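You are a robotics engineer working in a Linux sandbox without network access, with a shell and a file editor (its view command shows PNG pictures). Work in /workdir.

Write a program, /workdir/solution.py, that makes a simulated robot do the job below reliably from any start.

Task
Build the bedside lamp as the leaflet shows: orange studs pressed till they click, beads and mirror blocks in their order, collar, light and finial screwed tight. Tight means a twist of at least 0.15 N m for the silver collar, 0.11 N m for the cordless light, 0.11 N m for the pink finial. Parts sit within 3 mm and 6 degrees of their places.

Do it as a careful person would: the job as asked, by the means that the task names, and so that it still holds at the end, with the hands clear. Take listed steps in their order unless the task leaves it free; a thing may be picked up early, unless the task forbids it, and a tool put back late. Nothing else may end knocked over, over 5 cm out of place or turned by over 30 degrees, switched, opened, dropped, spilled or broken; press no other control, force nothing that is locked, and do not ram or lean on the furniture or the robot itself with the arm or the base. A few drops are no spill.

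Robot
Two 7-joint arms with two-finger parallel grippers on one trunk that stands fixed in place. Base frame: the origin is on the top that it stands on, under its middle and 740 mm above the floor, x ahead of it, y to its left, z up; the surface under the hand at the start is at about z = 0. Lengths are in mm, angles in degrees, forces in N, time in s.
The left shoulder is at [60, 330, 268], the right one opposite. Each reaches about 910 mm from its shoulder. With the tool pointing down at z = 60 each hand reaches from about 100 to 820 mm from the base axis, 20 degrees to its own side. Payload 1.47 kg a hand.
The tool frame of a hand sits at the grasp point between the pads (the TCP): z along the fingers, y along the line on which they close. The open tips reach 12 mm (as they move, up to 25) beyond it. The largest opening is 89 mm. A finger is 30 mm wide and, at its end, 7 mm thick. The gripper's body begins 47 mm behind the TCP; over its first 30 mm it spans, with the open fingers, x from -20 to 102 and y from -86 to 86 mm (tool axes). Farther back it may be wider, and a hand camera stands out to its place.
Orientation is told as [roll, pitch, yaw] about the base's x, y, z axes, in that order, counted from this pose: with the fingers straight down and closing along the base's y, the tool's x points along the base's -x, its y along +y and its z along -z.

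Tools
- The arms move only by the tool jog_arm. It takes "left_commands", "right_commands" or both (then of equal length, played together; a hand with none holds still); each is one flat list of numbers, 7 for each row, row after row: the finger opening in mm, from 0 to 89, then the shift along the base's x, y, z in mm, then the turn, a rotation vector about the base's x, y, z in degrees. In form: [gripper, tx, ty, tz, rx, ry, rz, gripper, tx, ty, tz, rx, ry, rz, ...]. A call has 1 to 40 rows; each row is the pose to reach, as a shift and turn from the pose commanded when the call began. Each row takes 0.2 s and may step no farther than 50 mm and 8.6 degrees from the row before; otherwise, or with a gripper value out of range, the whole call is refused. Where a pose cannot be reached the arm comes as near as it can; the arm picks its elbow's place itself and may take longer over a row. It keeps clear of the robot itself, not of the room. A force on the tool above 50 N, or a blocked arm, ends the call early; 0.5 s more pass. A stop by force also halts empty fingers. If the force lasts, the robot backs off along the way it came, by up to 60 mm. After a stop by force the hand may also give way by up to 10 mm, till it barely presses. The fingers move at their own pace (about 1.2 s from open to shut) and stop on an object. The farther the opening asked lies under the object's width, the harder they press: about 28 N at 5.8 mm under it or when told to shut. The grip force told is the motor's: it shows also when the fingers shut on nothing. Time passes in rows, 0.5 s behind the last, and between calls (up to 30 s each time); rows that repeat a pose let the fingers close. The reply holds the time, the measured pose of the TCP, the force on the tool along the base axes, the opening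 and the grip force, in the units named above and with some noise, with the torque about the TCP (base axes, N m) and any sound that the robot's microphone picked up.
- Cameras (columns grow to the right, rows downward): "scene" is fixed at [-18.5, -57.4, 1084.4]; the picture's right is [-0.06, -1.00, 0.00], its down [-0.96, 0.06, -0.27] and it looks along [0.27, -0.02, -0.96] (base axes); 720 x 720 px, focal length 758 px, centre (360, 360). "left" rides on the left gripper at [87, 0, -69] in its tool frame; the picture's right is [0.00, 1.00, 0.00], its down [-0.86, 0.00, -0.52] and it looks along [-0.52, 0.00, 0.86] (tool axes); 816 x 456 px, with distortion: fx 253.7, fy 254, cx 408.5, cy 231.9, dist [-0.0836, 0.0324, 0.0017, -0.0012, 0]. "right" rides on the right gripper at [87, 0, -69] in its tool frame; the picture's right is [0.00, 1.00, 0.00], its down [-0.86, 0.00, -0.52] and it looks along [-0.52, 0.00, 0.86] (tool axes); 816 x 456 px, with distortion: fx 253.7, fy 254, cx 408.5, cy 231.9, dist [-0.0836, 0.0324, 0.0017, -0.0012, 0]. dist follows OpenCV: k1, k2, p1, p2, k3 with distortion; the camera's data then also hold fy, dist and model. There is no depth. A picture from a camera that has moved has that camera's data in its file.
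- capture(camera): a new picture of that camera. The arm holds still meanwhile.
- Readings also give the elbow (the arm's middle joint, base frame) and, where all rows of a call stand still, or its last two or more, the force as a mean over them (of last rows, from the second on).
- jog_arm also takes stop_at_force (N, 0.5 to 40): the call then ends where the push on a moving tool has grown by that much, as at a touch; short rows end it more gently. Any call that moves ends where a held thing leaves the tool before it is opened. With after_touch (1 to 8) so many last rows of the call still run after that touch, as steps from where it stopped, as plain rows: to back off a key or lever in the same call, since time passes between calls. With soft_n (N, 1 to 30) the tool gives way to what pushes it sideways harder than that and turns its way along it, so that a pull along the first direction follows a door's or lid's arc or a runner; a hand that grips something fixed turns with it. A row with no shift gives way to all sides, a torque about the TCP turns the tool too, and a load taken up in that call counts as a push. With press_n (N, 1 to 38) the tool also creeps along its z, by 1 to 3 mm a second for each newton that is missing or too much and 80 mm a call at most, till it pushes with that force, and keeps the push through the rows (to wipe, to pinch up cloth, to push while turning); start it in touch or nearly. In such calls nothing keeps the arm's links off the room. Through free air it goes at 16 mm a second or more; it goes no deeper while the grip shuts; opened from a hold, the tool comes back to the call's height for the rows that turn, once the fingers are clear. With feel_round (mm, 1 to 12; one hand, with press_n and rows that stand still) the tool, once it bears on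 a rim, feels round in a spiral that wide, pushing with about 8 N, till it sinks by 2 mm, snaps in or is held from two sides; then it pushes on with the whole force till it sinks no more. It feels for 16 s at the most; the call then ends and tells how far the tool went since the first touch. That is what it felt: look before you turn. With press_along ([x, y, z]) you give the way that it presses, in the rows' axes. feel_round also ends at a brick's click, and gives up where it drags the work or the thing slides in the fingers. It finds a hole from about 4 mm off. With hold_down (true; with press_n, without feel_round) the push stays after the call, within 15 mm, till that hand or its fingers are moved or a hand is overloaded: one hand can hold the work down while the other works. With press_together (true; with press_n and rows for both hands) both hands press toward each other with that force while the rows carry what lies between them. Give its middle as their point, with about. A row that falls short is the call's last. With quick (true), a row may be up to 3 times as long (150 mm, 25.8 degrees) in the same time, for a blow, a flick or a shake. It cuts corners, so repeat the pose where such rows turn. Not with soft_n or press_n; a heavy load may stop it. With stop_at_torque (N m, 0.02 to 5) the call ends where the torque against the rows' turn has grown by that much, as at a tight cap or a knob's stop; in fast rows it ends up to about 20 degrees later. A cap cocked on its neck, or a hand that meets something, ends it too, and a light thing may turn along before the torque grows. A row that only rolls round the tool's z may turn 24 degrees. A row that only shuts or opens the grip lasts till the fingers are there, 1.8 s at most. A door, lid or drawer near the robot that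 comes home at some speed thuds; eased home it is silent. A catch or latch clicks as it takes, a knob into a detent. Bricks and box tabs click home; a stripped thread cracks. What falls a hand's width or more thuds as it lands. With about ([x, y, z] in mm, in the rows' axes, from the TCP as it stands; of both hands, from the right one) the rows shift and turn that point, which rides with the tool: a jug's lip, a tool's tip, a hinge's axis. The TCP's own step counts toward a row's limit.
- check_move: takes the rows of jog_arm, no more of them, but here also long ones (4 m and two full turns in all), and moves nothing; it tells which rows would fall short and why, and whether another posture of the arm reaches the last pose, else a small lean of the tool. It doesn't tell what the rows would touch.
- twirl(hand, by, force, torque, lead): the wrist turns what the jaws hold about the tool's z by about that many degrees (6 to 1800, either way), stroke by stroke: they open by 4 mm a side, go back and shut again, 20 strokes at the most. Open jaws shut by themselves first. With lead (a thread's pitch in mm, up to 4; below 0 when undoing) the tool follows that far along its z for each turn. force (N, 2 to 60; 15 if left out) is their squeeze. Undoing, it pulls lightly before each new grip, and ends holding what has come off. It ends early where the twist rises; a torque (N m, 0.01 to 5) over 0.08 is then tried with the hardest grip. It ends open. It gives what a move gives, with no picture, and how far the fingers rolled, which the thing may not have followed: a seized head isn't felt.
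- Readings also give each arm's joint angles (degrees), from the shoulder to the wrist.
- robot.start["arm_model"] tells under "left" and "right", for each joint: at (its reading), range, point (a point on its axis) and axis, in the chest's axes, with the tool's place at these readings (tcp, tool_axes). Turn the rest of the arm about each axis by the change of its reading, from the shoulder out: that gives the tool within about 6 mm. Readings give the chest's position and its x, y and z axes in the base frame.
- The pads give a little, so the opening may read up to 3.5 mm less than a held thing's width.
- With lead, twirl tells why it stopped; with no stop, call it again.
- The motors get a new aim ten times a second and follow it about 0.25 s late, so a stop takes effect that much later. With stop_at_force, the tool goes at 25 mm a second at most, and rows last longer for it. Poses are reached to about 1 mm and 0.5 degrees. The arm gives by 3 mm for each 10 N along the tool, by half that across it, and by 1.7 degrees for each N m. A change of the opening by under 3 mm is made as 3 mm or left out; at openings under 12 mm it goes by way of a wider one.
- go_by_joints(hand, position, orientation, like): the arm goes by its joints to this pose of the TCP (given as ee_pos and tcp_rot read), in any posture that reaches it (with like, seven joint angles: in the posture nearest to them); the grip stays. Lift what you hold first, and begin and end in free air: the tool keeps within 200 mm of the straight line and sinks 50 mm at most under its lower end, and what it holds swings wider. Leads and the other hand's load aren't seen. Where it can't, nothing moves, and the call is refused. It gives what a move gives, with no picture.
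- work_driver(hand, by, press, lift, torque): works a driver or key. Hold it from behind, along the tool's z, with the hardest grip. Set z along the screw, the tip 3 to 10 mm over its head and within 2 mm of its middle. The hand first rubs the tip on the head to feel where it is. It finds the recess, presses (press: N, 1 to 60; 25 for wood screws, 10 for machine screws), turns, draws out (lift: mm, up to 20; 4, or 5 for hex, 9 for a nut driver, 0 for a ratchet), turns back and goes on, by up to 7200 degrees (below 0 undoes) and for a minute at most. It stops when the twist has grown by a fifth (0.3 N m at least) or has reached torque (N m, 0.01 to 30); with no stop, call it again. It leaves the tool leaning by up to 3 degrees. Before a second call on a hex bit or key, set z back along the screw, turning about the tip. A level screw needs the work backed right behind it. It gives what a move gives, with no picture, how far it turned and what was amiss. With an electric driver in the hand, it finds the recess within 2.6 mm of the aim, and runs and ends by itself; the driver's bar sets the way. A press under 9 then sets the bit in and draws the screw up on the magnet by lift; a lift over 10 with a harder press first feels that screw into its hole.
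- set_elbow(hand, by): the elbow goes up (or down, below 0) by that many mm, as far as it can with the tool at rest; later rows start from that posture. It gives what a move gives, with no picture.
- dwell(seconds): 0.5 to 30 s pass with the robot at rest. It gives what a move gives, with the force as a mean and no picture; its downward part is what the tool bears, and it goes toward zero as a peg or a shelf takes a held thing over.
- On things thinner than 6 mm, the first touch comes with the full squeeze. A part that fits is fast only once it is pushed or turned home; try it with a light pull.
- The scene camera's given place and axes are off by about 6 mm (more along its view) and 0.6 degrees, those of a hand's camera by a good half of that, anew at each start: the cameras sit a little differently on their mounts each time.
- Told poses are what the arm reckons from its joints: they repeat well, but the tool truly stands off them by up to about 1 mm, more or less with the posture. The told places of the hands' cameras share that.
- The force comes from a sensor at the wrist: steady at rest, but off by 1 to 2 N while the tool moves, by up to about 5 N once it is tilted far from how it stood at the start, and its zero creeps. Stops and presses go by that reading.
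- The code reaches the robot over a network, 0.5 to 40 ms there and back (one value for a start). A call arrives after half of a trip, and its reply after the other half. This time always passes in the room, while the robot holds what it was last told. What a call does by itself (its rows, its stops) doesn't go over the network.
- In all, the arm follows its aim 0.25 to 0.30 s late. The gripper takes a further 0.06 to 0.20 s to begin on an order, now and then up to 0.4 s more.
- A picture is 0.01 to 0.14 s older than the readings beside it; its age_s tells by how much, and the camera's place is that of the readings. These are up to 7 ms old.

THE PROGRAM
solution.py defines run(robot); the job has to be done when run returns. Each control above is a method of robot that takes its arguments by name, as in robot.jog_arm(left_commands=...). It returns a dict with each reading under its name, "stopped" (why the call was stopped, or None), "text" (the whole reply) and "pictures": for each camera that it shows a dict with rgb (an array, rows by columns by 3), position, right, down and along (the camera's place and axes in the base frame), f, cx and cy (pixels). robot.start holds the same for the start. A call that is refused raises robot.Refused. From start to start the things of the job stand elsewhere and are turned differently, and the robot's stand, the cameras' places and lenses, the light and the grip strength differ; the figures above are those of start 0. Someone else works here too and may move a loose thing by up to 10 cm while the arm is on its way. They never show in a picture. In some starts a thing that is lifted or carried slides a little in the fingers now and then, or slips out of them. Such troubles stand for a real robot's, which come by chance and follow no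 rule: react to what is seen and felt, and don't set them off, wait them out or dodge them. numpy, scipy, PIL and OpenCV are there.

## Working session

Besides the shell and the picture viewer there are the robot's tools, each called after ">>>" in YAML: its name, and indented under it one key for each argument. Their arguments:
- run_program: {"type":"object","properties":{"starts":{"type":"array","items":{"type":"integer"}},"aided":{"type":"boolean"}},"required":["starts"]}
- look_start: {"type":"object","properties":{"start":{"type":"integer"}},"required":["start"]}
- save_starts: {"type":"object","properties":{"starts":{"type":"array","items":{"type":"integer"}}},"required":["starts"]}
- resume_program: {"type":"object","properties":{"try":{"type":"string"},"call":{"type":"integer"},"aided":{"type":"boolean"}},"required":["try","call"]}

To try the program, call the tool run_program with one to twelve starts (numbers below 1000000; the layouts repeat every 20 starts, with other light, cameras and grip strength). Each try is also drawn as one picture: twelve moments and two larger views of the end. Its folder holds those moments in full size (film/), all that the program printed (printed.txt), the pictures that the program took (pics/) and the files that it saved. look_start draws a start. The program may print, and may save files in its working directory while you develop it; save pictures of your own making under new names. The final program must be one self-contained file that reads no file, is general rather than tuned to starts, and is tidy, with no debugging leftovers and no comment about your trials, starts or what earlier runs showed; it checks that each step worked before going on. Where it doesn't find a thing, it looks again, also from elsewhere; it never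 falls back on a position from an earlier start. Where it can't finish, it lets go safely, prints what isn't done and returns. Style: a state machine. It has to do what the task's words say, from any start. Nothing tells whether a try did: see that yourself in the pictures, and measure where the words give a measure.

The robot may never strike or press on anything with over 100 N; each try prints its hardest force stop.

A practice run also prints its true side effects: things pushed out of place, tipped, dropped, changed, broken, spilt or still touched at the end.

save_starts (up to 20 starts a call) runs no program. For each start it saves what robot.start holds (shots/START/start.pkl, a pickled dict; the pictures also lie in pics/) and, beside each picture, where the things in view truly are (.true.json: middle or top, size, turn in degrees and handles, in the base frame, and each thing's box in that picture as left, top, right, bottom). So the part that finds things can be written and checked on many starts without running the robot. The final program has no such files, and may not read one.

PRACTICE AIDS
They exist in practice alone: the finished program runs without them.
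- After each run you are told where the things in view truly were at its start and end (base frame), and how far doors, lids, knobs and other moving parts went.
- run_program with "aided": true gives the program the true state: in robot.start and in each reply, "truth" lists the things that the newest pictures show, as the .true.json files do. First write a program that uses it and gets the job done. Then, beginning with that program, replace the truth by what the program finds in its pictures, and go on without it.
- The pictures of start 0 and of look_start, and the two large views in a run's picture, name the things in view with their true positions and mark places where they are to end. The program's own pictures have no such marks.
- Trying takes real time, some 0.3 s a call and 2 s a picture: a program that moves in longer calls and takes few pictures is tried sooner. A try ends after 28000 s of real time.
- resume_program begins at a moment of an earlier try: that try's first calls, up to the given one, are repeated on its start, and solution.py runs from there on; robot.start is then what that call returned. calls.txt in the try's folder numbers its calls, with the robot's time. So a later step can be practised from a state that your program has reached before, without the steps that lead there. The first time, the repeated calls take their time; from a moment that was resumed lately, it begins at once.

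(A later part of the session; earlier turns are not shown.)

```bash
cd /workdir; wc -l src/*.py; ls runs | tail -30
```

```text
  109 src/a_geometry.py
  134 src/b_robot.py
  168 src/c_kit.py
  224 src/d_vision.py
  145 src/e_room.py
  200 src/f_arm.py
  127 src/g_plans.py
  305 src/h_builder.py
   32 src/z_dev.py
 1444 total
002_start18
003_start0
004_start0
005_start0
006_start0
007_start0
008_start0
009_start0
010_start0
011_start0
012_start9
013_start0
014_start10
014_start12
014_start16
014_start17
014_start18
014_start2
014_start3
014_start5
014_start9
015_start0
015_start11
015_start7
```

```bash
cd /workdir; cat src/a_geometry.py src/b_robot.py src/c_kit.py
```

```text
"""Builds the bedside lamp: studs, beads and mirror blocks, collar, light, shade, finial.

Lengths are in mm, angles in degrees, forces in N. Every place is found anew with the
hand cameras; only the shapes of the robot and of the kit are known beforehand.
"""
from dataclasses import dataclass, field
from itertools import product

import cv2
import numpy as np
from scipy.spatial.transform import Rotation

UP = np.array([0.0, 0.0, 1.0])
TOOL_DOWN = np.diag([-1.0, 1.0, -1.0])


class Setback(Exception):
    """A step did not go as planned; the state machine looks again and retries."""


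# ----------------------------------------------------------------------------- geometry

def unit(v):
    return v / np.maximum(np.linalg.norm(v, axis=-1, keepdims=True), 1e-9)


def turn(vector):
    """Rotation matrix of a rotation vector."""
    return Rotation.from_rotvec(vector, degrees=True).as_matrix()


def turn_between(start, end):
    """Rotation vector that takes one orientation to another."""
    return Rotation.from_matrix(end @ np.swapaxes(start, -1, -2)).as_rotvec(degrees=True)


def heading(angle):
    return np.array([np.cos(np.radians(angle)), np.sin(np.radians(angle)), 0.0])


def bearing(v):
    return np.degrees(np.arctan2(v[1], v[0]))


def wrap(angle, period=360.0):
    return (angle + period / 2) % period - period / 2


def angle_between(a, b):
    return np.degrees(np.arccos(np.clip(a @ b, -1.0, 1.0)))


def apart(a, b):
    """Distance seen from above."""
    return float(np.hypot(a[0] - b[0], a[1] - b[1]))


def hand_frame(yaw, lean=0.0):
    """Tool axes; a positive lean raises the camera's side of the hand."""
    return turn(UP * yaw) @ turn([0.0, lean, 0.0]) @ TOOL_DOWN


def upright_frame(axis, yaw=0.0):
    """Axes of a thing that was turned by yaw and then tipped so that its z lies along axis."""
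    hinge = np.cross(UP, axis)
    hinge = unit(hinge) if np.linalg.norm(hinge) > 1e-6 else np.array([1.0, 0.0, 0.0])
    return turn(hinge * angle_between(UP, axis)) @ turn(UP * yaw)


@dataclass
class Solid:
    """A box, or with round set a cylinder along its z, that the robot keeps clear of."""
    centre: np.ndarray
    half: np.ndarray
    frame: np.ndarray = field(default_factory=lambda: np.eye(3))
    round: bool = False

    @classmethod
    def box(cls, low, high):
        low, high = np.array(low, float), np.array(high, float)
        return cls((low + high) / 2, (high - low) / 2)

    @classmethod
    def rod(cls, a, b, radius):
        a, b = np.array(a, float), np.array(b, float)
        half = np.array([radius, radius, np.linalg.norm(b - a) / 2])
        return cls((a + b) / 2, half, upright_frame(unit(b - a)), True)

    def distance(self, points):
        local = np.abs((points - self.centre) @ self.frame)
        if self.round:
            local = np.stack([np.hypot(local[..., 0], local[..., 1]), local[..., 2]], -1)
        over = local - (self.half[1:] if self.round else self.half)
        outside = np.maximum(over, 0)
        return np.sqrt((outside * outside).sum(-1)) + np.minimum(over.max(-1), 0)


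def clearance(solids, points, radii=0.0, enough=40.0):
    """Least gap between the solids and each set of points (the last axis but one)."""
    gap = np.full(points.shape[:-2], enough)
    flat = points.reshape(-1, 3)
    low, high = flat.min(0), flat.max(0)
    for solid in solids:
        reach = np.abs(solid.frame) @ solid.half + enough + np.max(radii)
        if np.all(solid.centre + reach > low) and np.all(solid.centre - reach < high):
            gap = np.minimum(gap, (solid.distance(points) - radii).min(-1))
    return gap


# ----------------------------------------------------------------------------- the robot's shape

FULL_OPEN = 89.0
FINGER_HALF_WIDTH = 16.0
LENS = np.array([87.0, 0.0, -69.0])
LENS_AXIS = np.array([-0.5172, 0.0, 0.8558])
STAND = [Solid.rod((0, 0, 0), (0, 0, 28), 53), Solid.rod((0, 0, 0), (0, 0, 75), 40),
         Solid.box((-106, -27, 71), (76, 27, 99)), Solid.rod((0, 0, 97), (-170, 0, 750), 22)]


def tip_reach(opening):
    """How far the finger tips stand beyond the TCP; they swing on links 55 mm long."""
    return np.sqrt(55.0 ** 2 - (opening / 2 - 9.0) ** 2) - 30.0


def lattice(xs, ys, zs):
    return np.stack(np.meshgrid(xs, ys, zs, indexing="ij"), -1).reshape(-1, 3)


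def finger_points(opening):
    """Points on both fingers and their links, in the tool frame."""
    tip, inner = tip_reach(opening), opening / 2
    across = np.linspace(-FINGER_HALF_WIDTH, FINGER_HALF_WIDTH, 5)
    one = np.vstack([lattice(across, [inner, inner + 7], [tip, tip - 6]),
                     lattice(across, [inner, inner + 14], tip - np.array([12, 24, 36, 48])),
                     lattice([-7, 7], [inner + 26], [tip - 46]),
                     lattice([-7, 7], [62 + max(0, opening - 18) * 0.34], [-46, -58, -72])])
    return np.vstack([one, one * [1, -1, 1]])


def body_points():
    """Points on the gripper's body, the box on its back and the camera, in the tool frame."""
    around = np.radians(np.arange(0, 360, 18))
    oval = np.sign([np.cos(around), np.sin(around)]) * np.abs([np.cos(around), np.sin(around)]) ** 0.7
    rings = [np.c_[oval[0] * x, oval[1] * y, np.full(len(around), z)] for z, x, y in
             ((-47, 24, 52), (-72, 28, 53), (-98, 31, 51), (-124, 34, 47), (-150, 37, 41), (-185, 37, 37))]
    camera = lattice([-13, 13], [-13, 0, 13], [-26, -13, 0]) @ turn([0, -31.1, 0]).T + LENS
    bracket = np.vstack([np.linspace([37, y, -120], [78, y, -92], 5) for y in (-7, 7)])
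    return np.vstack(rings + [lattice([-12, 0, 12], np.linspace(-40, 40, 7), [-47]), camera, bracket,
                              lattice([-44, -56], [-18, -6, 6, 18], [-80, -100, -121])])


BODY = body_points()


def placed(points, position, frame):
    """Points given in a frame, for one pose or an array of poses."""
    return points @ np.swapaxes(frame, -1, -2) + position[..., None, :]


class Chain:
    """Kinematics of one arm, for many postures at once."""
    LINK_RADII = np.array([72.0, 72, 72, 72, 70, 62, 58, 62, 78, 52, 46])

    def __init__(self, model, origin):
        self.at = np.array(model["at"], float)
        self.low, self.high = np.array(model["range"], float).T
        self.points = np.array(model["point"], float) + origin
        self.axes = unit(np.array(model["axis"], float))
        self.tcp = np.array(model["tcp"], float) + origin
        self.frame = Rotation.from_matrix(np.array(model["tool_axes"], float).T).as_matrix()
        self.cross = np.array([np.cross(np.eye(3), axis) for axis in self.axes])
        self.shoulder = self.points[0]
        foot = self.shoulder * [1, 1, 0]
        self.column = [Solid.rod(foot, foot + UP * 20, 65), Solid.rod(foot, foot + UP * 160, 50),
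                       Solid.rod(foot + UP * 160, self.shoulder + UP * 50, 85),
                       Solid.box(foot + [-105, -30, 0], foot + [0, 30, 70])]

    def forward(self, q):
        """Tool position, tool axes, joint points and joint axes of postures q."""
        angles = np.radians(q - self.at)[..., None, None]
        frame, shift = np.tile(np.eye(3), (len(q), 1, 1)), np.zeros((len(q), 3))
        points, axes = [], []
        for i, cross in enumerate(self.cross):
            points.append(frame @ self.points[i] + shift)
            axes.append(frame @ self.axes[i])
            frame = frame @ (np.eye(3) + np.sin(angles[:, i]) * cross + (1 - np.cos(angles[:, i])) * (cross @ cross))
            shift = points[i] - frame @ self.points[i]
        return frame @ self.tcp + shift, frame @ self.frame, np.stack(points, 1), np.stack(axes, 1)

    def pose(self, q):
        position, frame, _, _ = self.forward(q[None])
        return position[0], frame[0]

    def follow(self, q, position, frame, steps=4, settle=False):
        """Least joint motion to a pose, as the robot does it; settle also raises the elbow."""
        q = np.array(q, float)
        for step in range(steps + 1):
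            at, axes, points, spins = self.forward(q)
            error = np.c_[(position - at) / 300, np.radians(turn_between(axes, frame))]
            if step == steps:
                return q, np.abs(error).max(1) < 0.004
            jacobian = np.concatenate([np.cross(spins, at[:, None] - points) / 300, spins], 2)
            flipped = np.swapaxes(jacobian, 1, 2)
            inverse = jacobian @ np.linalg.inv(flipped @ jacobian + 1e-4 * np.eye(6))
            move = (inverse @ error[..., None])[..., 0]
            if settle and step < steps - 3:
                wish = np.radians(-q * [0, 0, 0.4, 0, 0.1, 0, 0])[..., None]
                move += (wish - inverse @ (flipped @ wish))[..., 0]
            q += np.degrees(move * np.minimum(1, 0.5 / (np.abs(move).max(1, keepdims=True) + 1e-9)))
            if settle:
                q[:, 6] = wrap(q[:, 6])
                q[:, :6] = np.clip(q[:, :6], self.low[:6], self.high[:6])

    def solve(self, position, frame):
        """Elbow-up postures for an array of poses, and which of them reach their pose."""
        wrist = position - frame[:, :, 2] * 200 - self.shoulder
        q = np.tile([0.0, -10.0, 0.0, 120.0, 0.0, 60.0, 0.0], (len(position), 1))
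        q[:, 0] = np.degrees(np.arctan2(wrist[:, 1], wrist[:, 0])) * self.axes[0, 2]
        _, axes, _, spins = self.forward(q)
        roll = np.einsum("ni,ni->n", np.cross(axes[:, :, 1], frame[:, :, 1]), spins[:, 6])
        q[:, 6] = np.degrees(np.arctan2(roll, np.einsum("ni,ni->n", axes[:, :, 1], frame[:, :, 1])))
        return self.follow(q, position, frame, 22, settle=True)

    def slack(self, q):
        """Degrees left to the nearest joint limit or to a stretched elbow."""
        return np.minimum(np.minimum(q - self.low, self.high - q).min(-1), q[..., 3] - 30)

    def links(self, q):
        """Centres of the balls that wrap the arm's links, from the shoulder to the flange."""
        points = self.forward(q)[2]
        shoulder, elbow, wrist, flange = points[:, 1], points[:, 3], points[:, 5], points[:, 6]
        return np.stack([shoulder + (elbow - shoulder) * s for s in (0.25, 0.5, 0.75, 1)]
                        + [elbow + (wrist - elbow) * s for s in (0.2, 0.4, 0.6, 0.8, 1)]
                        + [wrist + (flange - wrist) * s for s in (0.55, 1)], 1)


def hand_outlines(opening):
    """The convex pieces of the gripper that show in its camera's picture, in the tool frame."""
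    tip, inner = tip_reach(opening), opening / 2
    finger = np.vstack([lattice([-14, 14], [inner, inner + 7], [tip]),
                        lattice([-16, 16], [inner, inner + 14], [tip - 12, tip - 48])])
    link = np.vstack([lattice([-17, 17], [inner, inner + 30], [tip - 44]), lattice([-17, 17], [25, 90], [-60])])
    return [finger, link, finger * [1, -1, 1], link * [1, -1, 1], lattice([-24, 24], [-52, 52], [-47, -80])]


# ----------------------------------------------------------------------------- the kit

SMOOTH, CREASE, HOLE = 0, 1, 2


def turned_edges(profile, sides=36, at=(0.0, 0.0), sharp=50.0):
    """Edge samples of a turned or square piece, given as (radius, height) from its foot up.

    Each row holds a point, the stretch of edge that it stands for, the normals of the two
    faces that meet there, and its sort: a smooth edge shows only as part of the outline.
    """
    profile = np.array(profile, float)
    slopes = unit(np.diff(profile, axis=0))
    outward = np.c_[slopes[:, 1], -slopes[:, 0]]
    half = 180.0 / sides
    corner = 1 / np.cos(np.radians(half)) if sides == 4 else 1.0
    rows = []

    def add(a, b, one, other, sort):
        count = int(np.ceil(np.linalg.norm(b - a) / 4))
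        for i in range(count):
            rows.append([a + (b - a) * (i + 0.5) / count + [*at, 0], (b - a) / count, one, other, [sort] * 3])

    for angle in np.arange(sides) * 2 * half:
        left, right = ([heading(angle + side) * r * corner + UP * z for r, z in profile] for side in (-half, half))
        faces, following = ([heading(angle + side) * r + UP * z for r, z in outward] for side in (0, 2 * half))
        for i in range(len(profile)):
            below, above = faces[max(i - 1, 0)], faces[min(i, len(faces) - 1)]
            if below is above and abs(below[2]) == 1 and profile[i, 0] < 5:
                add(*(left[i], right[i])[::int(below[2])], below, above, HOLE)
            else:
                add(left[i], right[i], below, above, CREASE * (below is above or angle_between(below, above) > sharp))
            if i and profile[i, 1] > profile[i - 1, 1]:
                add(right[i - 1], right[i], below, following[i - 1], SMOOTH)
    return np.array(rows, float)


def spoke_edges(inner, outer, height, width):
    return np.array([[heading(angle) * r + heading(angle + 90) * side + UP * height, heading(angle) * 4, UP, UP, [CREASE] * 3]
                     for angle in (0, 120, 240) for r in np.arange(inner, outer, 4) for side in (-width / 2, width / 2)])


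def finger_edges():
    """The outline of the fully open fingers as their camera sees it, in the tool frame."""
    x, y, z = np.eye(3)
    lines = (((14, 52.5, -2), (14, 52.5, 9), x, y), ((14, 53.5, -22), (14, 53.5, -10), x, y),
             ((14, 47.5, 11.35), (14, 51.5, 11.35), x, z), ((-10, 44.4, 10.2), (9, 44.4, 10.2), -y, z),
             ((-14.4, 44.4, -12), (-14.4, 44.4, 6), -y, -x))
    one = np.array([[point, np.subtract(b, a) / 4, face, other, [CREASE] * 3]
                    for a, b, face, other in lines for point in np.linspace(a, b, 4)])
    return np.vstack([one, np.concatenate([one[:, :4] * [1, -1, 1], one[:, 4:]], 1)])


@dataclass(eq=False)
class Kind:
    """Shape and look of a part; heights count from its foot along its axis."""
    name: str
    colour: str
    blocks: tuple            # (radius, from, to) of the solids that wrap it
    edges: np.ndarray
    period: int = 0          # turn about its axis after which it looks the same; 0 if round
    tilts: tuple = ()        # tilts at which it can come to rest, other than upright
    wobble: float = 5.0      # tilt from which it still falls back on its foot
    grip: float = 0.0        # height that goes between the pads
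    depth: float = 0.0       # how far the finger tips reach beyond that
    width: float = 0.0       # the opening that it is held with
    twist: float = 0.0       # N m to which it is screwed, somewhat over the least that is asked

    def __post_init__(self):
        self.radius, self.height = self.blocks[0][0], self.blocks[-1][2]
        self.square = self.period == 90


def bead(colour, look):
    edges = turned_edges(((4, 0), (12.5, 0), (16.5, 2.5), (16.5, 10.5), (12.5, 13), (4, 13)), sharp=90)
    return Kind(colour + " bead", look, ((16.5, 0, 13),), edges, tilts=(28, 90), wobble=40, grip=6.5, depth=4.5, width=31.5)


FINGERS = Kind("fingers", "black", ((0, 0, 0),), finger_edges())
MAT_TOP = 10.0
PLATE_TOP, POST_TOP = 22.0, 167.0
PINS = np.array([[36.0, 36, 0], [-36, 36, 0], [-36, -36, 0], [36, -36, 0]])
BASE = Kind("lamp base", "dark", ((50, 0, PLATE_TOP), (4, PLATE_TOP, POST_TOP)), np.vstack(
    [turned_edges(((50, 20), (0, 20)), 4), turned_edges(((4, 100), (4, 166), (0, 166)), 12, sharp=100)]
    + [turned_edges(((2.5, 30.5), (0, 30.5)), 12, pin[:2]) for pin in PINS]), period=90)
STUD = Kind("orange stud", "orange", ((9, 0, 18),),
            turned_edges(((2.7, 0), (8.6, 0), (8.6, 12.8), (3.8, 18), (0, 18)), sharp=80),
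            tilts=(90, 180), wobble=28, grip=8, depth=4.5, width=17.3)
BLACK_BEAD, PINK_BEAD, BLUE_BEAD = bead("black", "dark"), bead("pink", "pink"), bead("blue", "blue")
BLOCK = Kind("mirror block", "pale", ((14, 0, 28),), turned_edges(((4.3, 0.7), (13.8, 0.7), (13.8, 27.3), (4.3, 27.3)), 4),
             period=90, tilts=(25, 90), wobble=25, grip=20, depth=17.5, width=27.9)
COLLAR = Kind("silver collar", "pale", ((14.5, 0, 16), (4, 16, 24)), np.vstack(
    [turned_edges(((4, 0), (14.4, 0), (14.4, 15.5), (0, 15.5))), turned_edges(((3.2, 19), (3.2, 24), (0, 24)), 12)]),
    tilts=(28, 90, 146), wobble=36, grip=8, depth=5, width=27.5, twist=0.21)
LIGHT = Kind("cordless light", "pale", ((21, 0, 54), (3, 54, 73)), np.vstack(
    [turned_edges(((4, 0), (21, 0), (21, 12))), turned_edges(((21, 12), (21, 53), (0, 53))),
     turned_edges(((2.5, 57), (2.5, 72), (0, 72)), 12)]), tilts=(90,), grip=40, depth=10, width=39.5, twist=0.16)
SHADE = Kind("lamp shade", "pale", ((62.5, 0, 74), (12.5, 74, 82)), np.vstack(
    [turned_edges(((62.4, 0), (62.4, 74), (0, 74)), 48), turned_edges(((12.5, 82), (3, 82)), 24),
     spoke_edges(18, 58, 72.3, 3.7)]), period=120, grip=79.5, depth=4.5, width=24.0)
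FINIAL = Kind("pink finial", "pink", ((12, 0, 22),),
              turned_edges(((3, 0), (12, 0), (12, 15.5), (4, 22), (0, 22)), sharp=80),
              tilts=(90, 180), wobble=30, grip=8, depth=5, width=23.0, twist=0.16)


@dataclass(eq=False)
class Step:
    """One step of the leaflet."""
    kind: Kind
    place: np.ndarray        # of the part's foot, in the axes of the lamp's base
    lead_in: float           # how far over that place it meets its pin or post


STACK = ((BLACK_BEAD, 22), (BLOCK, 35), (PINK_BEAD, 63), (BLOCK, 76), (BLUE_BEAD, 104), (BLOCK, 117), (BLACK_BEAD, 145))
LEAFLET = ([Step(STUD, pin + UP * PLATE_TOP, 9.5) for pin in PINS]
           + [Step(kind, UP * height, POST_TOP - height) for kind, height in STACK]
           + [Step(COLLAR, UP * 158, 9), Step(LIGHT, UP * 174, 8), Step(SHADE, UP * 158, 18), Step(FINIAL, UP * 240, 6)])


@dataclass(eq=False)
class Part:
    """A part with the place of its foot's middle and its axes."""
    kind: Kind
    foot: np.ndarray
    frame: np.ndarray
    score: float = 0.0
    evidence: float = 0.0

    @property
    def axis(self):
        return self.frame[:, 2]

    @property
    def tilt(self):
        return angle_between(UP, self.axis)

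    @property
    def yaw(self):
        return bearing(self.frame[:, 0])

    @property
    def centre(self):
        """Middle of its body."""
        return self.at(self.kind.blocks[0][2] / 2)

    @property
    def bottom(self):
        """Height of its lowest point."""
        return self.points()[:, 2].min() if self.tilt > 1 else self.foot[2]

    def at(self, height):
        return self.foot + self.axis * height

    def moved(self, position, frame):
        """The same part as seen from outside a frame that stands at this pose."""
        return Part(self.kind, frame @ self.foot + position, frame @ self.frame)

    def seen_from(self, position, frame):
        return self.moved(-position @ frame, frame.T)

    def points(self):
        return placed(self.kind.edges[::3, 0], self.foot, self.frame)

    def solids(self):
        return [Solid(self.at((low + high) / 2), np.array([r, r, (high - low) / 2]), self.frame, not self.kind.square)
                for r, low, high in self.kind.blocks]
```

```bash
cd /workdir; cat src/d_vision.py src/e_room.py
```

```text
# ----------------------------------------------------------------------------- pictures

TINTS = {"orange": [0, 1, 0], "blue": [0, -1, 0], "pink": [0, 0, 1], "black": [-1, 0, 0]}


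class Mount:
    """How a camera sits on its hand: as told, and the error (shift and turn in its own axes) of that."""

    def __init__(self, picture, position, frame):
        axes = Rotation.from_matrix(np.array([picture[key] for key in ("right", "down", "along")]).T).as_matrix()
        self.place, self.axes = (picture["position"] - position) @ frame, frame.T @ axes
        self.error = np.zeros(6)


def sample(image, pixels):
    """The image's values at these places."""
    if not pixels.size:
        return np.zeros((*pixels.shape[:-1], 3))
    flat = np.clip(pixels.reshape(-1, 2), -9, 9999).astype(np.float32)
    rows = np.pad(flat, ((0, -len(flat) % 512), (0, 0))).reshape(-1, 512, 2)
    values = cv2.remap(image, rows, None, cv2.INTER_LINEAR)
    return values.reshape(rows.shape[0] * 512, -1)[:len(flat)].reshape(*pixels.shape[:-1], -1)


class View:
    """One picture of a hand camera, with its colours balanced on the grey mat."""

    def __init__(self, picture, mount, fingers, opening):
        self.mount, self.fingers = mount, fingers
        self.focal = np.array([picture["f"], picture.get("fy", picture["f"])])
        self.middle = np.array([picture["cx"], picture["cy"]])
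        self.distortion = picture.get("dist", np.zeros(5))
        self.settle()
        self.rgb = np.ascontiguousarray(picture["rgb"], np.uint8)
        self.free = np.zeros(self.rgb.shape[:2], np.uint8)
        self.free[5:-5, 5:-5] = 1
        for points in hand_outlines(opening):
            self.cover(placed(points, fingers.foot, fingers.frame))
        pixels = self.project(lattice(np.arange(200, 460, 8), np.arange(-330, 330, 8), [MAT_TOP]))
        mat = sample(self.rgb, pixels)[sample(self.free, pixels)[:, 0] > 0]
        grey = mat[np.ptp(mat, axis=1) < 0.4 * mat.max(1)]
        self.grey = np.float32(np.median(grey, axis=0) if len(grey) > 30 else np.median(self.rgb)) + 1
        red, green, blue = cv2.split(cv2.GaussianBlur(self.rgb / self.grey, (0, 0), 0.6))
        light = red + green + blue + 0.4
        self.features = cv2.merge([np.log(light + 1.1), 1.3 * (red - blue) / light, (red + blue - 2 * green) / light])

    def settle(self):
        """Takes over the latest calibration."""
        mount, hand = self.mount, self.fingers
        self.position = hand.foot + hand.frame @ (mount.place + mount.axes @ mount.error[:3])
        self.axes = hand.frame @ mount.axes @ turn(mount.error[3:])

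    def project(self, points):
        local = (points - self.position) @ self.axes
        depth = np.maximum(local[..., 2], np.hypot(local[..., 0], local[..., 1]) / 2.2 + 1e-6)
        x, y = local[..., 0] / depth, local[..., 1] / depth
        k1, k2, p1, p2, k3 = self.distortion
        r = x * x + y * y
        gain = 1 + r * (k1 + r * (k2 + r * k3))
        bent = [x * gain + 2 * p1 * x * y + p2 * (r + 2 * x * x), y * gain + 2 * p2 * x * y + p1 * (r + 2 * y * y)]
        return np.stack(bent, -1) * self.focal + self.middle

    def cover(self, points):
        """Leaves out what lies behind these points."""
        hull = cv2.convexHull(self.project(points).astype(np.int32))
        cv2.fillConvexPoly(self.free, hull, 0)
        cv2.polylines(self.free, [hull], True, 0, 5)

    def shows(self, points):
        return sample(self.free, self.project(points))[..., 0] > 0

    def contrast(self, pixels, normals, signs):
        """How strongly the picture changes across these places; with signs, in that way only."""
        step = sample(self.features, pixels - normals * 0.8) - sample(self.features, pixels + normals * 0.8)
        return np.where(signs.any(-1), np.maximum((step * signs).sum(-1), 0), np.sqrt((step * step).sum(-1)))

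    def outline(self, part):
        """The part's edges that show: points, pixels, outward normals, signs and weights in pixels."""
        edges = part.kind.edges
        sight = (self.position - part.foot) @ part.frame - edges[:, 0]
        one, other = (sight * edges[:, 2]).sum(1) > 0, (sight * edges[:, 3]).sum(1) > 0
        shown = (one != other) | (one & (edges[:, 4, 0] != SMOOTH))
        shown[shown] = self.shows(placed(edges[shown, 0], part.foot, part.frame)) | (part.kind is FINGERS)
        edges, rim = edges[shown], (one != other)[shown]
        hole = edges[:, 4, 0] == HOLE
        points, along, outward = np.moveaxis(edges[:, :3] + edges[:, 3:4] * [[0], [0], [1]], 1, 0) @ part.frame.T
        points = points + part.foot
        pixels, ahead, beside = self.project(np.stack([points, points + along, points + outward]))
        normals = unit((ahead - pixels)[:, ::-1] * [1, -1])
        normals[rim & (((beside - pixels) * normals).sum(1) < 0)] *= -1
        signs = np.outer(rim, TINTS.get(part.kind.colour, [0, 0, 0])) + np.outer(hole, [1, 0, 0])
        return points, pixels, normals, signs, np.linalg.norm(ahead - pixels, axis=1) * (1 + hole)


def firmness(contrast):
    """From 0 for the mat's grain to 1 for a sure edge."""
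    return contrast ** 2 / (contrast ** 2 + 0.1 ** 2)


def match_edges(part, view, reach):
    """For each edge point of a part, the best edge of the picture within reach pixels.

    Gives the points, how their pixel moves across the edge for each mm, the miss in pixels,
    the edge's firmness and the length that the point stands for.
    """
    points, pixels, normals, signs, lengths = view.outline(part)
    if not len(points):
        return points, points, lengths, lengths, lengths
    offsets = np.arange(-reach - 0.5, reach + 0.6, 0.5)
    across = view.contrast(pixels[:, None] + normals[:, None] * offsets[:, None], normals[:, None], signs[:, None])
    before, here, after = across[:, :-2], across[:, 1:-1], across[:, 2:]
    peaks = (here >= before) & (here > after)
    merit = peaks * np.sqrt(here) * firmness(here) * np.exp(-0.8 * (offsets[1:-1] / reach) ** 2)
    best = np.arange(len(points)), merit.argmax(1)
    bend = np.minimum(before[best] + after[best] - 2 * here[best], -1e-6)
    miss = offsets[best[1] + 1] + np.clip(0.25 * (before[best] - after[best]) / bend, -0.25, 0.25)
    slopes = ((view.project(points[:, None] + np.eye(3)) - pixels[:, None]) * normals[:, None]).sum(-1)
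    return points, slopes, miss, firmness(here[best]) * peaks[best], lengths


def rate(part, views):
    """Scores a pose by the share of its outline that lies on edges, and by how much edge it explains."""
    found, whole = 0.0, 1e-6
    for view in views:
        _, _, miss, firm, lengths = match_edges(part, view, 2)
        found += lengths @ (firm * np.exp(-miss ** 2 / 1.5))
        whole += lengths.sum()
    part.score, part.evidence = found / whole, found - 0.25 * whole
    return part


def adjust(sightings, reaches, mounts=()):
    """Moves parts, and with mounts also the cameras, till outlines and pictures agree.

    Each sighting is a part, its views, and the rows (shift in mm, turn in degrees) of the ways
    in which it may move, each as long as a likely error.
    """
    starts = np.cumsum([6 * len(mounts)] + [len(ways) for _, _, ways in sightings])
    mount_ways = np.array([5, 5, 5, 0.5, 0.5, 0.5])
    for reach in reaches:
        rows, misses, weights = [], [], []
        for (part, views, ways), start in zip(sightings, starts):
            for view in views:
                points, slopes, miss, firm, lengths = match_edges(part, view, reach)
                row = np.zeros((len(points), starts[-1]))
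                row[:, start:start + len(ways)] = np.c_[slopes, np.radians(np.cross(points - part.centre, slopes))] @ ways.T
                if view.mount in mounts:
                    swing = np.radians(np.cross(points - view.position, slopes))
                    first = 6 * mounts.index(view.mount)
                    row[:, first:first + 6] = -np.c_[slopes @ view.axes, swing @ view.axes] * mount_ways
                rows.append(row), misses.append(miss), weights.append(firm * lengths)
        rows, misses, weights = np.vstack(rows), np.concatenate(misses), np.concatenate(weights)
        step = np.zeros(starts[-1])
        for scale in (reach, reach / 2, reach / 3):
            weighted = rows.T * (weights / (1 + ((misses - rows @ step) / scale) ** 2) ** 2)
            step = np.linalg.solve(weighted @ rows + 3 * np.eye(len(step)), weighted @ misses)
        for i, mount in enumerate(mounts):
            mount.error += step[6 * i:6 * i + 6] * mount_ways
        for (part, views, ways), start in zip(sightings, starts):
            change = step[start:start + len(ways)] @ ways
            centre, spin = part.centre, turn(change[3:])
            part.foot, part.frame = centre + change[:3] + spin @ (part.foot - centre), spin @ part.frame
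            for view in views if mounts else ():
                view.settle()


FIXED = np.zeros((0, 6))
SLIDING = np.diag([3.0, 3, 0, 0, 0, 3])[[0, 1, 5]]
SETTLING = np.diag([3.0, 3, 1, 0, 0, 3])[[0, 1, 2, 5]]
TUMBLING = np.diag([3.0, 3, 3, 6, 6, 6])


def slide(part, views, span):
    """Shifts a part over the table, by up to span, to where its outline meets the most edges."""
    steps = np.linspace(-span, span, 2 * int(np.ceil(span / 2)) + 1)
    shifts = lattice(steps, steps, [0])
    found, whole = np.zeros(len(shifts)), 1e-6
    for view in views:
        points, pixels, normals, signs, lengths = view.outline(part)
        if len(points):
            moves = view.project(points + np.eye(3)[:, None]) - pixels
            found += firmness(view.contrast(pixels + np.tensordot(shifts, moves, 1), normals, signs)) @ lengths
            whole += lengths.sum()
    part.foot, part.evidence = part.foot + shifts[found.argmax()], found.max() - 0.25 * whole
    return part


def ranked(parts):
    return sorted(parts, key=lambda part: -part.evidence)


def likeness(colours, name):
    """From 0 to 1: how well these colours, balanced on the mat, go with a colour's name."""
    red, green, blue = np.moveaxis(colours + 0.03, -1, 0)
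    warmth, redness, light = (red - blue) / (red + blue), (red - green) / (red + green), (red + green + blue) / 3
    plain = (0.2 - np.abs(warmth)) / 0.06
    measure = {"orange": (warmth - 0.45) / 0.2,
               "pink": np.minimum(redness - 0.25, 0.55 - warmth) / 0.1,
               "blue": (-0.15 - warmth) / 0.2,
               "dark": (0.75 - light) / 0.45,
               "pale": np.minimum(plain, (light - 0.6) / 0.2)}[name]
    return np.clip(measure, 0, 1)


def seen_from_above(views, points, measure):
    """Mean over the views of what measure makes of the colours at a grid of points; steep views count more."""
    total, weights = 0.0, 1e-9
    for view in views:
        pixels = view.project(points)
        weight = sample(view.free, pixels)[..., 0] * unit(view.position - points)[..., 2] ** 3
        total, weights = total + weight * measure(sample(view.rgb, pixels) / view.grey, weight > 0), weights + weight
    return total / (weights + 0.05)


def standing_out(colours, shown, on_mat):
    """From 0 to 1: how much each colour of a grid differs from the ground round it."""
    shades = np.log(colours + 0.2)
    for ground in (on_mat, ~on_mat):
        shades[ground] -= np.median(shades[ground & shown], axis=0) if (ground & shown).any() else 0
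    shades[~shown] = 0
    shades -= (cv2.medianBlur(np.clip(shades * 100 + 128, 0, 255).astype(np.uint8), 41) - 128.0) / 100
    return np.clip((np.abs(shades).max(-1) + np.abs(shades[..., 0] - shades[..., 2])) / 0.3 - 0.25, 0, 1)


# ----------------------------------------------------------------------------- the room

LEAST_SCORE = 0.25
DEBUG, RESULTS = [], []  # DEV


def resting(kind, spot, floor, tilt=0.0, angle=0.0):
    """A part on a floor with its middle over a spot, turned or tipped towards some angle."""
    axis = UP * np.cos(np.radians(tilt)) + heading(angle) * np.sin(np.radians(tilt))
    part = Part(kind, np.zeros(3), upright_frame(axis, angle))
    part.foot = (spot - part.centre) * [1, 1, 0] + UP * (floor - part.bottom)
    return part


class Room:
    """What has been seen so far: the mat, the lamp as far as it is built, and the loose parts."""

    def __init__(self):
        self.mat = Solid.box((120, -600, -10), (470, 600, MAT_TOP))
        self.columns = []
        self.base = None
        self.loose = []
        self.built = []      # in the axes of the base, so that they move with it

    @property
    def fitted(self):
        return [part.moved(self.base.foot, self.base.frame) for part in self.built] if self.base else []

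    def place_of(self, step):
        return Part(step.kind, step.place, np.eye(3)).moved(self.base.foot, self.base.frame)

    def floor(self, point):
        """Height of what lies under a point: the table, the mat or the base's plate."""
        below = point * [1, 1, 0]
        height = MAT_TOP * (self.mat.distance(below) < 0)
        if self.base:
            height = height + PLATE_TOP * (self.base.solids()[0].distance(below + UP * (MAT_TOP + 5)) < 0)
        return height

    def top(self):
        """Height that a hand and its load have to pass over."""
        return MAT_TOP + max([POST_TOP] + [part.at(part.kind.height)[2] for part in self.built])

    def furniture(self):
        rail = self.mat.centre[0] + self.mat.half[0]
        lean = turn([0, 36, 0])
        leaflet = Solid(np.array([rail + 14, self.mat.centre[1], 0]) + lean @ [20, 0, 165],
                        np.array([20, 250, 175]), lean)
        return [Solid.box((-400, -900, -100), (900, 900, 0)), self.mat, leaflet,
                Solid.box((rail, -700, 0), (rail + 12, 700, 26)), Solid.box((rail + 215, -900, 0), (1200, 900, 1500))]

    def parts(self):
        return self.loose + self.fitted + ([self.base] if self.base else [])

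    def solids(self, without=()):
        return self.furniture() + [solid for part in self.parts() if part not in without for solid in part.solids()]

    def measure_mat(self, views):
        """Finds the mat's edges, where its grey meets the wood."""
        def span(xs, ys, axis):
            points = lattice(xs, ys, [MAT_TOP]).reshape(len(xs), -1, 3)
            woody = seen_from_above(views, points, lambda colours, _: colours[..., 0] > 1.3 * colours[..., 2] + 0.02)
            steps, wood = (xs, ys)[axis], np.median(woody, axis=1 - axis) > 0.5
            middle = len(steps) // 2
            if not (wood[:middle].any() and wood[middle:].any()):
                raise Setback("the mat's edges do not show")
            return steps[:middle][wood[:middle]].max() - 1, steps[middle:][wood[middle:]].min() + 1

        near, far = span(np.arange(60.0, 600), np.arange(-300.0, 300, 10), 0)
        right, left = span(np.arange(near + 20, far - 20, 8), np.arange(-680.0, 680), 1)
        self.mat = Solid.box((near, right, -10), (far, left, MAT_TOP))

    def best_views(self, point, views, without=(), most=5):
        """The nearest views in which nothing stands before a point."""
        solids = STAND + self.columns + [solid for part in self.parts() if part not in without
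                                         and np.linalg.norm(part.centre - point) > 15 for solid in part.solids()]
        views = [view for view in views if view.shows(point)
                 and clearance(solids, np.linspace(point, view.position, 50)[2:], enough=1.0) > 0]
        return sorted(views, key=lambda view: np.linalg.norm(view.position - point))[:most]

    def locate(self, kind, spot, views, span=8.0):
        """The poses near a spot in which the part can rest, the one that fits the views best first."""
        if span > 12:
            turns = np.arange(0, kind.period if kind.square else 1, 10)
            guesses = [slide(resting(kind, spot, self.floor(spot), 0, angle), views[:3], span) for angle in turns]
            spot, span = ranked(guesses)[0].centre, 4.0
        floors = set(self.floor(spot + lattice([-1, 1], [-1, 1], [0]) * (kind.radius + 2)))
        poses = []
        for tilt in (0, *kind.tilts):
            angles = np.arange(0, kind.period or 1, 6) if tilt % 180 == 0 else np.arange(0, 360, 20)
            guesses = [slide(resting(kind, spot, floor, tilt, angle), views, span) for floor in floors for angle in angles]
            for guess in ranked(guesses)[:3]:
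                adjust([(guess, views, TUMBLING if tilt % 90 else SETTLING)], (3, 3, 2, 2, 2))
                sunk = min(np.array(list(floors)) - guess.bottom, key=abs)
                rate(guess, views)
                guess.evidence *= 1.0 if tilt == 0 else 0.9 if len(floors) > 1 or tilt > 45 else 0.65
                guess.evidence *= np.exp(-(sunk / 7) ** 2)
                guess.foot = guess.foot + UP * sunk * (tilt % 90 == 0)
                if tilt % 90 == 0 or guess.tilt > 12:
                    poses.append(guess)
        return ranked(poses)

    def spots(self, kind, views):
        """Free places where something of this kind's size and colour shows, the likeliest first."""
        def measure(colours, shown):
            like = likeness(colours, kind.colour)
            return like * standing_out(colours, shown, floor > 0) if kind.colour == "pale" else like

        low, high = self.mat.centre - self.mat.half, self.mat.centre + self.mat.half
        xs = np.arange(low[0] - 230, high[0] + 15, 3)
        points = lattice(xs, np.arange(low[1] - 110, high[1] + 110, 3), [0]).reshape(len(xs), -1, 3)
        floor = self.floor(points)
        points[..., 2] = floor + min(kind.blocks[0][2] * 0.7, kind.radius * 1.4)
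        evidence, size = np.float32(seen_from_above(views, points, measure)), kind.radius / 3
        evidence = cv2.GaussianBlur(evidence, (0, 0), size * 0.5) - 0.6 * cv2.GaussianBlur(evidence, (0, 0), size * 1.6)
        peaks = (evidence == cv2.dilate(evidence, np.ones((9, 9)))) & (evidence > 0.06)
        peaks[:2] = peaks[:, :2] = peaks[:, -2:] = False
        return [spot for spot in points[peaks][np.argsort(-evidence[peaks])] if self.is_vacant(spot, 0)]

    def is_vacant(self, spot, radius):
        """Whether a thing of this radius can lie at a spot."""
        taken = STAND[:1] + self.columns + [part.solids()[-1 if part is self.base else 0] for part in self.parts()
                                            if part is self.base or part.foot[2] < 60]
        return (spot[0] < self.mat.centre[0] + self.mat.half[0]
                and clearance(taken, np.linspace(spot * [1, 1, 0], spot, 4)) > radius)

    def search(self, kinds, views, around=None):
        """Adds to the room as many parts of these kinds as show in the views."""
        wanted, found = list(kinds), []
        for kind in dict.fromkeys(kinds):
            spots = [spot for spot in self.spots(kind, views) if around is None or apart(spot, around) < 200]
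            for spot in spots[:wanted.count(kind) + (3 if kind.radius > 30 else 12)]:
                near = self.best_views(spot, views)
                if len(near) > 1:
                    found.append(self.locate(kind, spot, near, 0.7 * kind.radius if kind.radius > 30 else 12.0)[0])
        for part in sorted(found, key=lambda part: (part.kind.colour not in TINTS, -part.score)):
            if part.kind in wanted and part.score > LEAST_SCORE and self.is_vacant(part.centre, 0.4 * part.kind.radius):
                wanted.remove(part.kind)
                if part.kind is BASE:
                    self.base = part
                else:
                    self.loose.append(part)
            elif DEBUG: DEBUG.append(part)  # DEV
```

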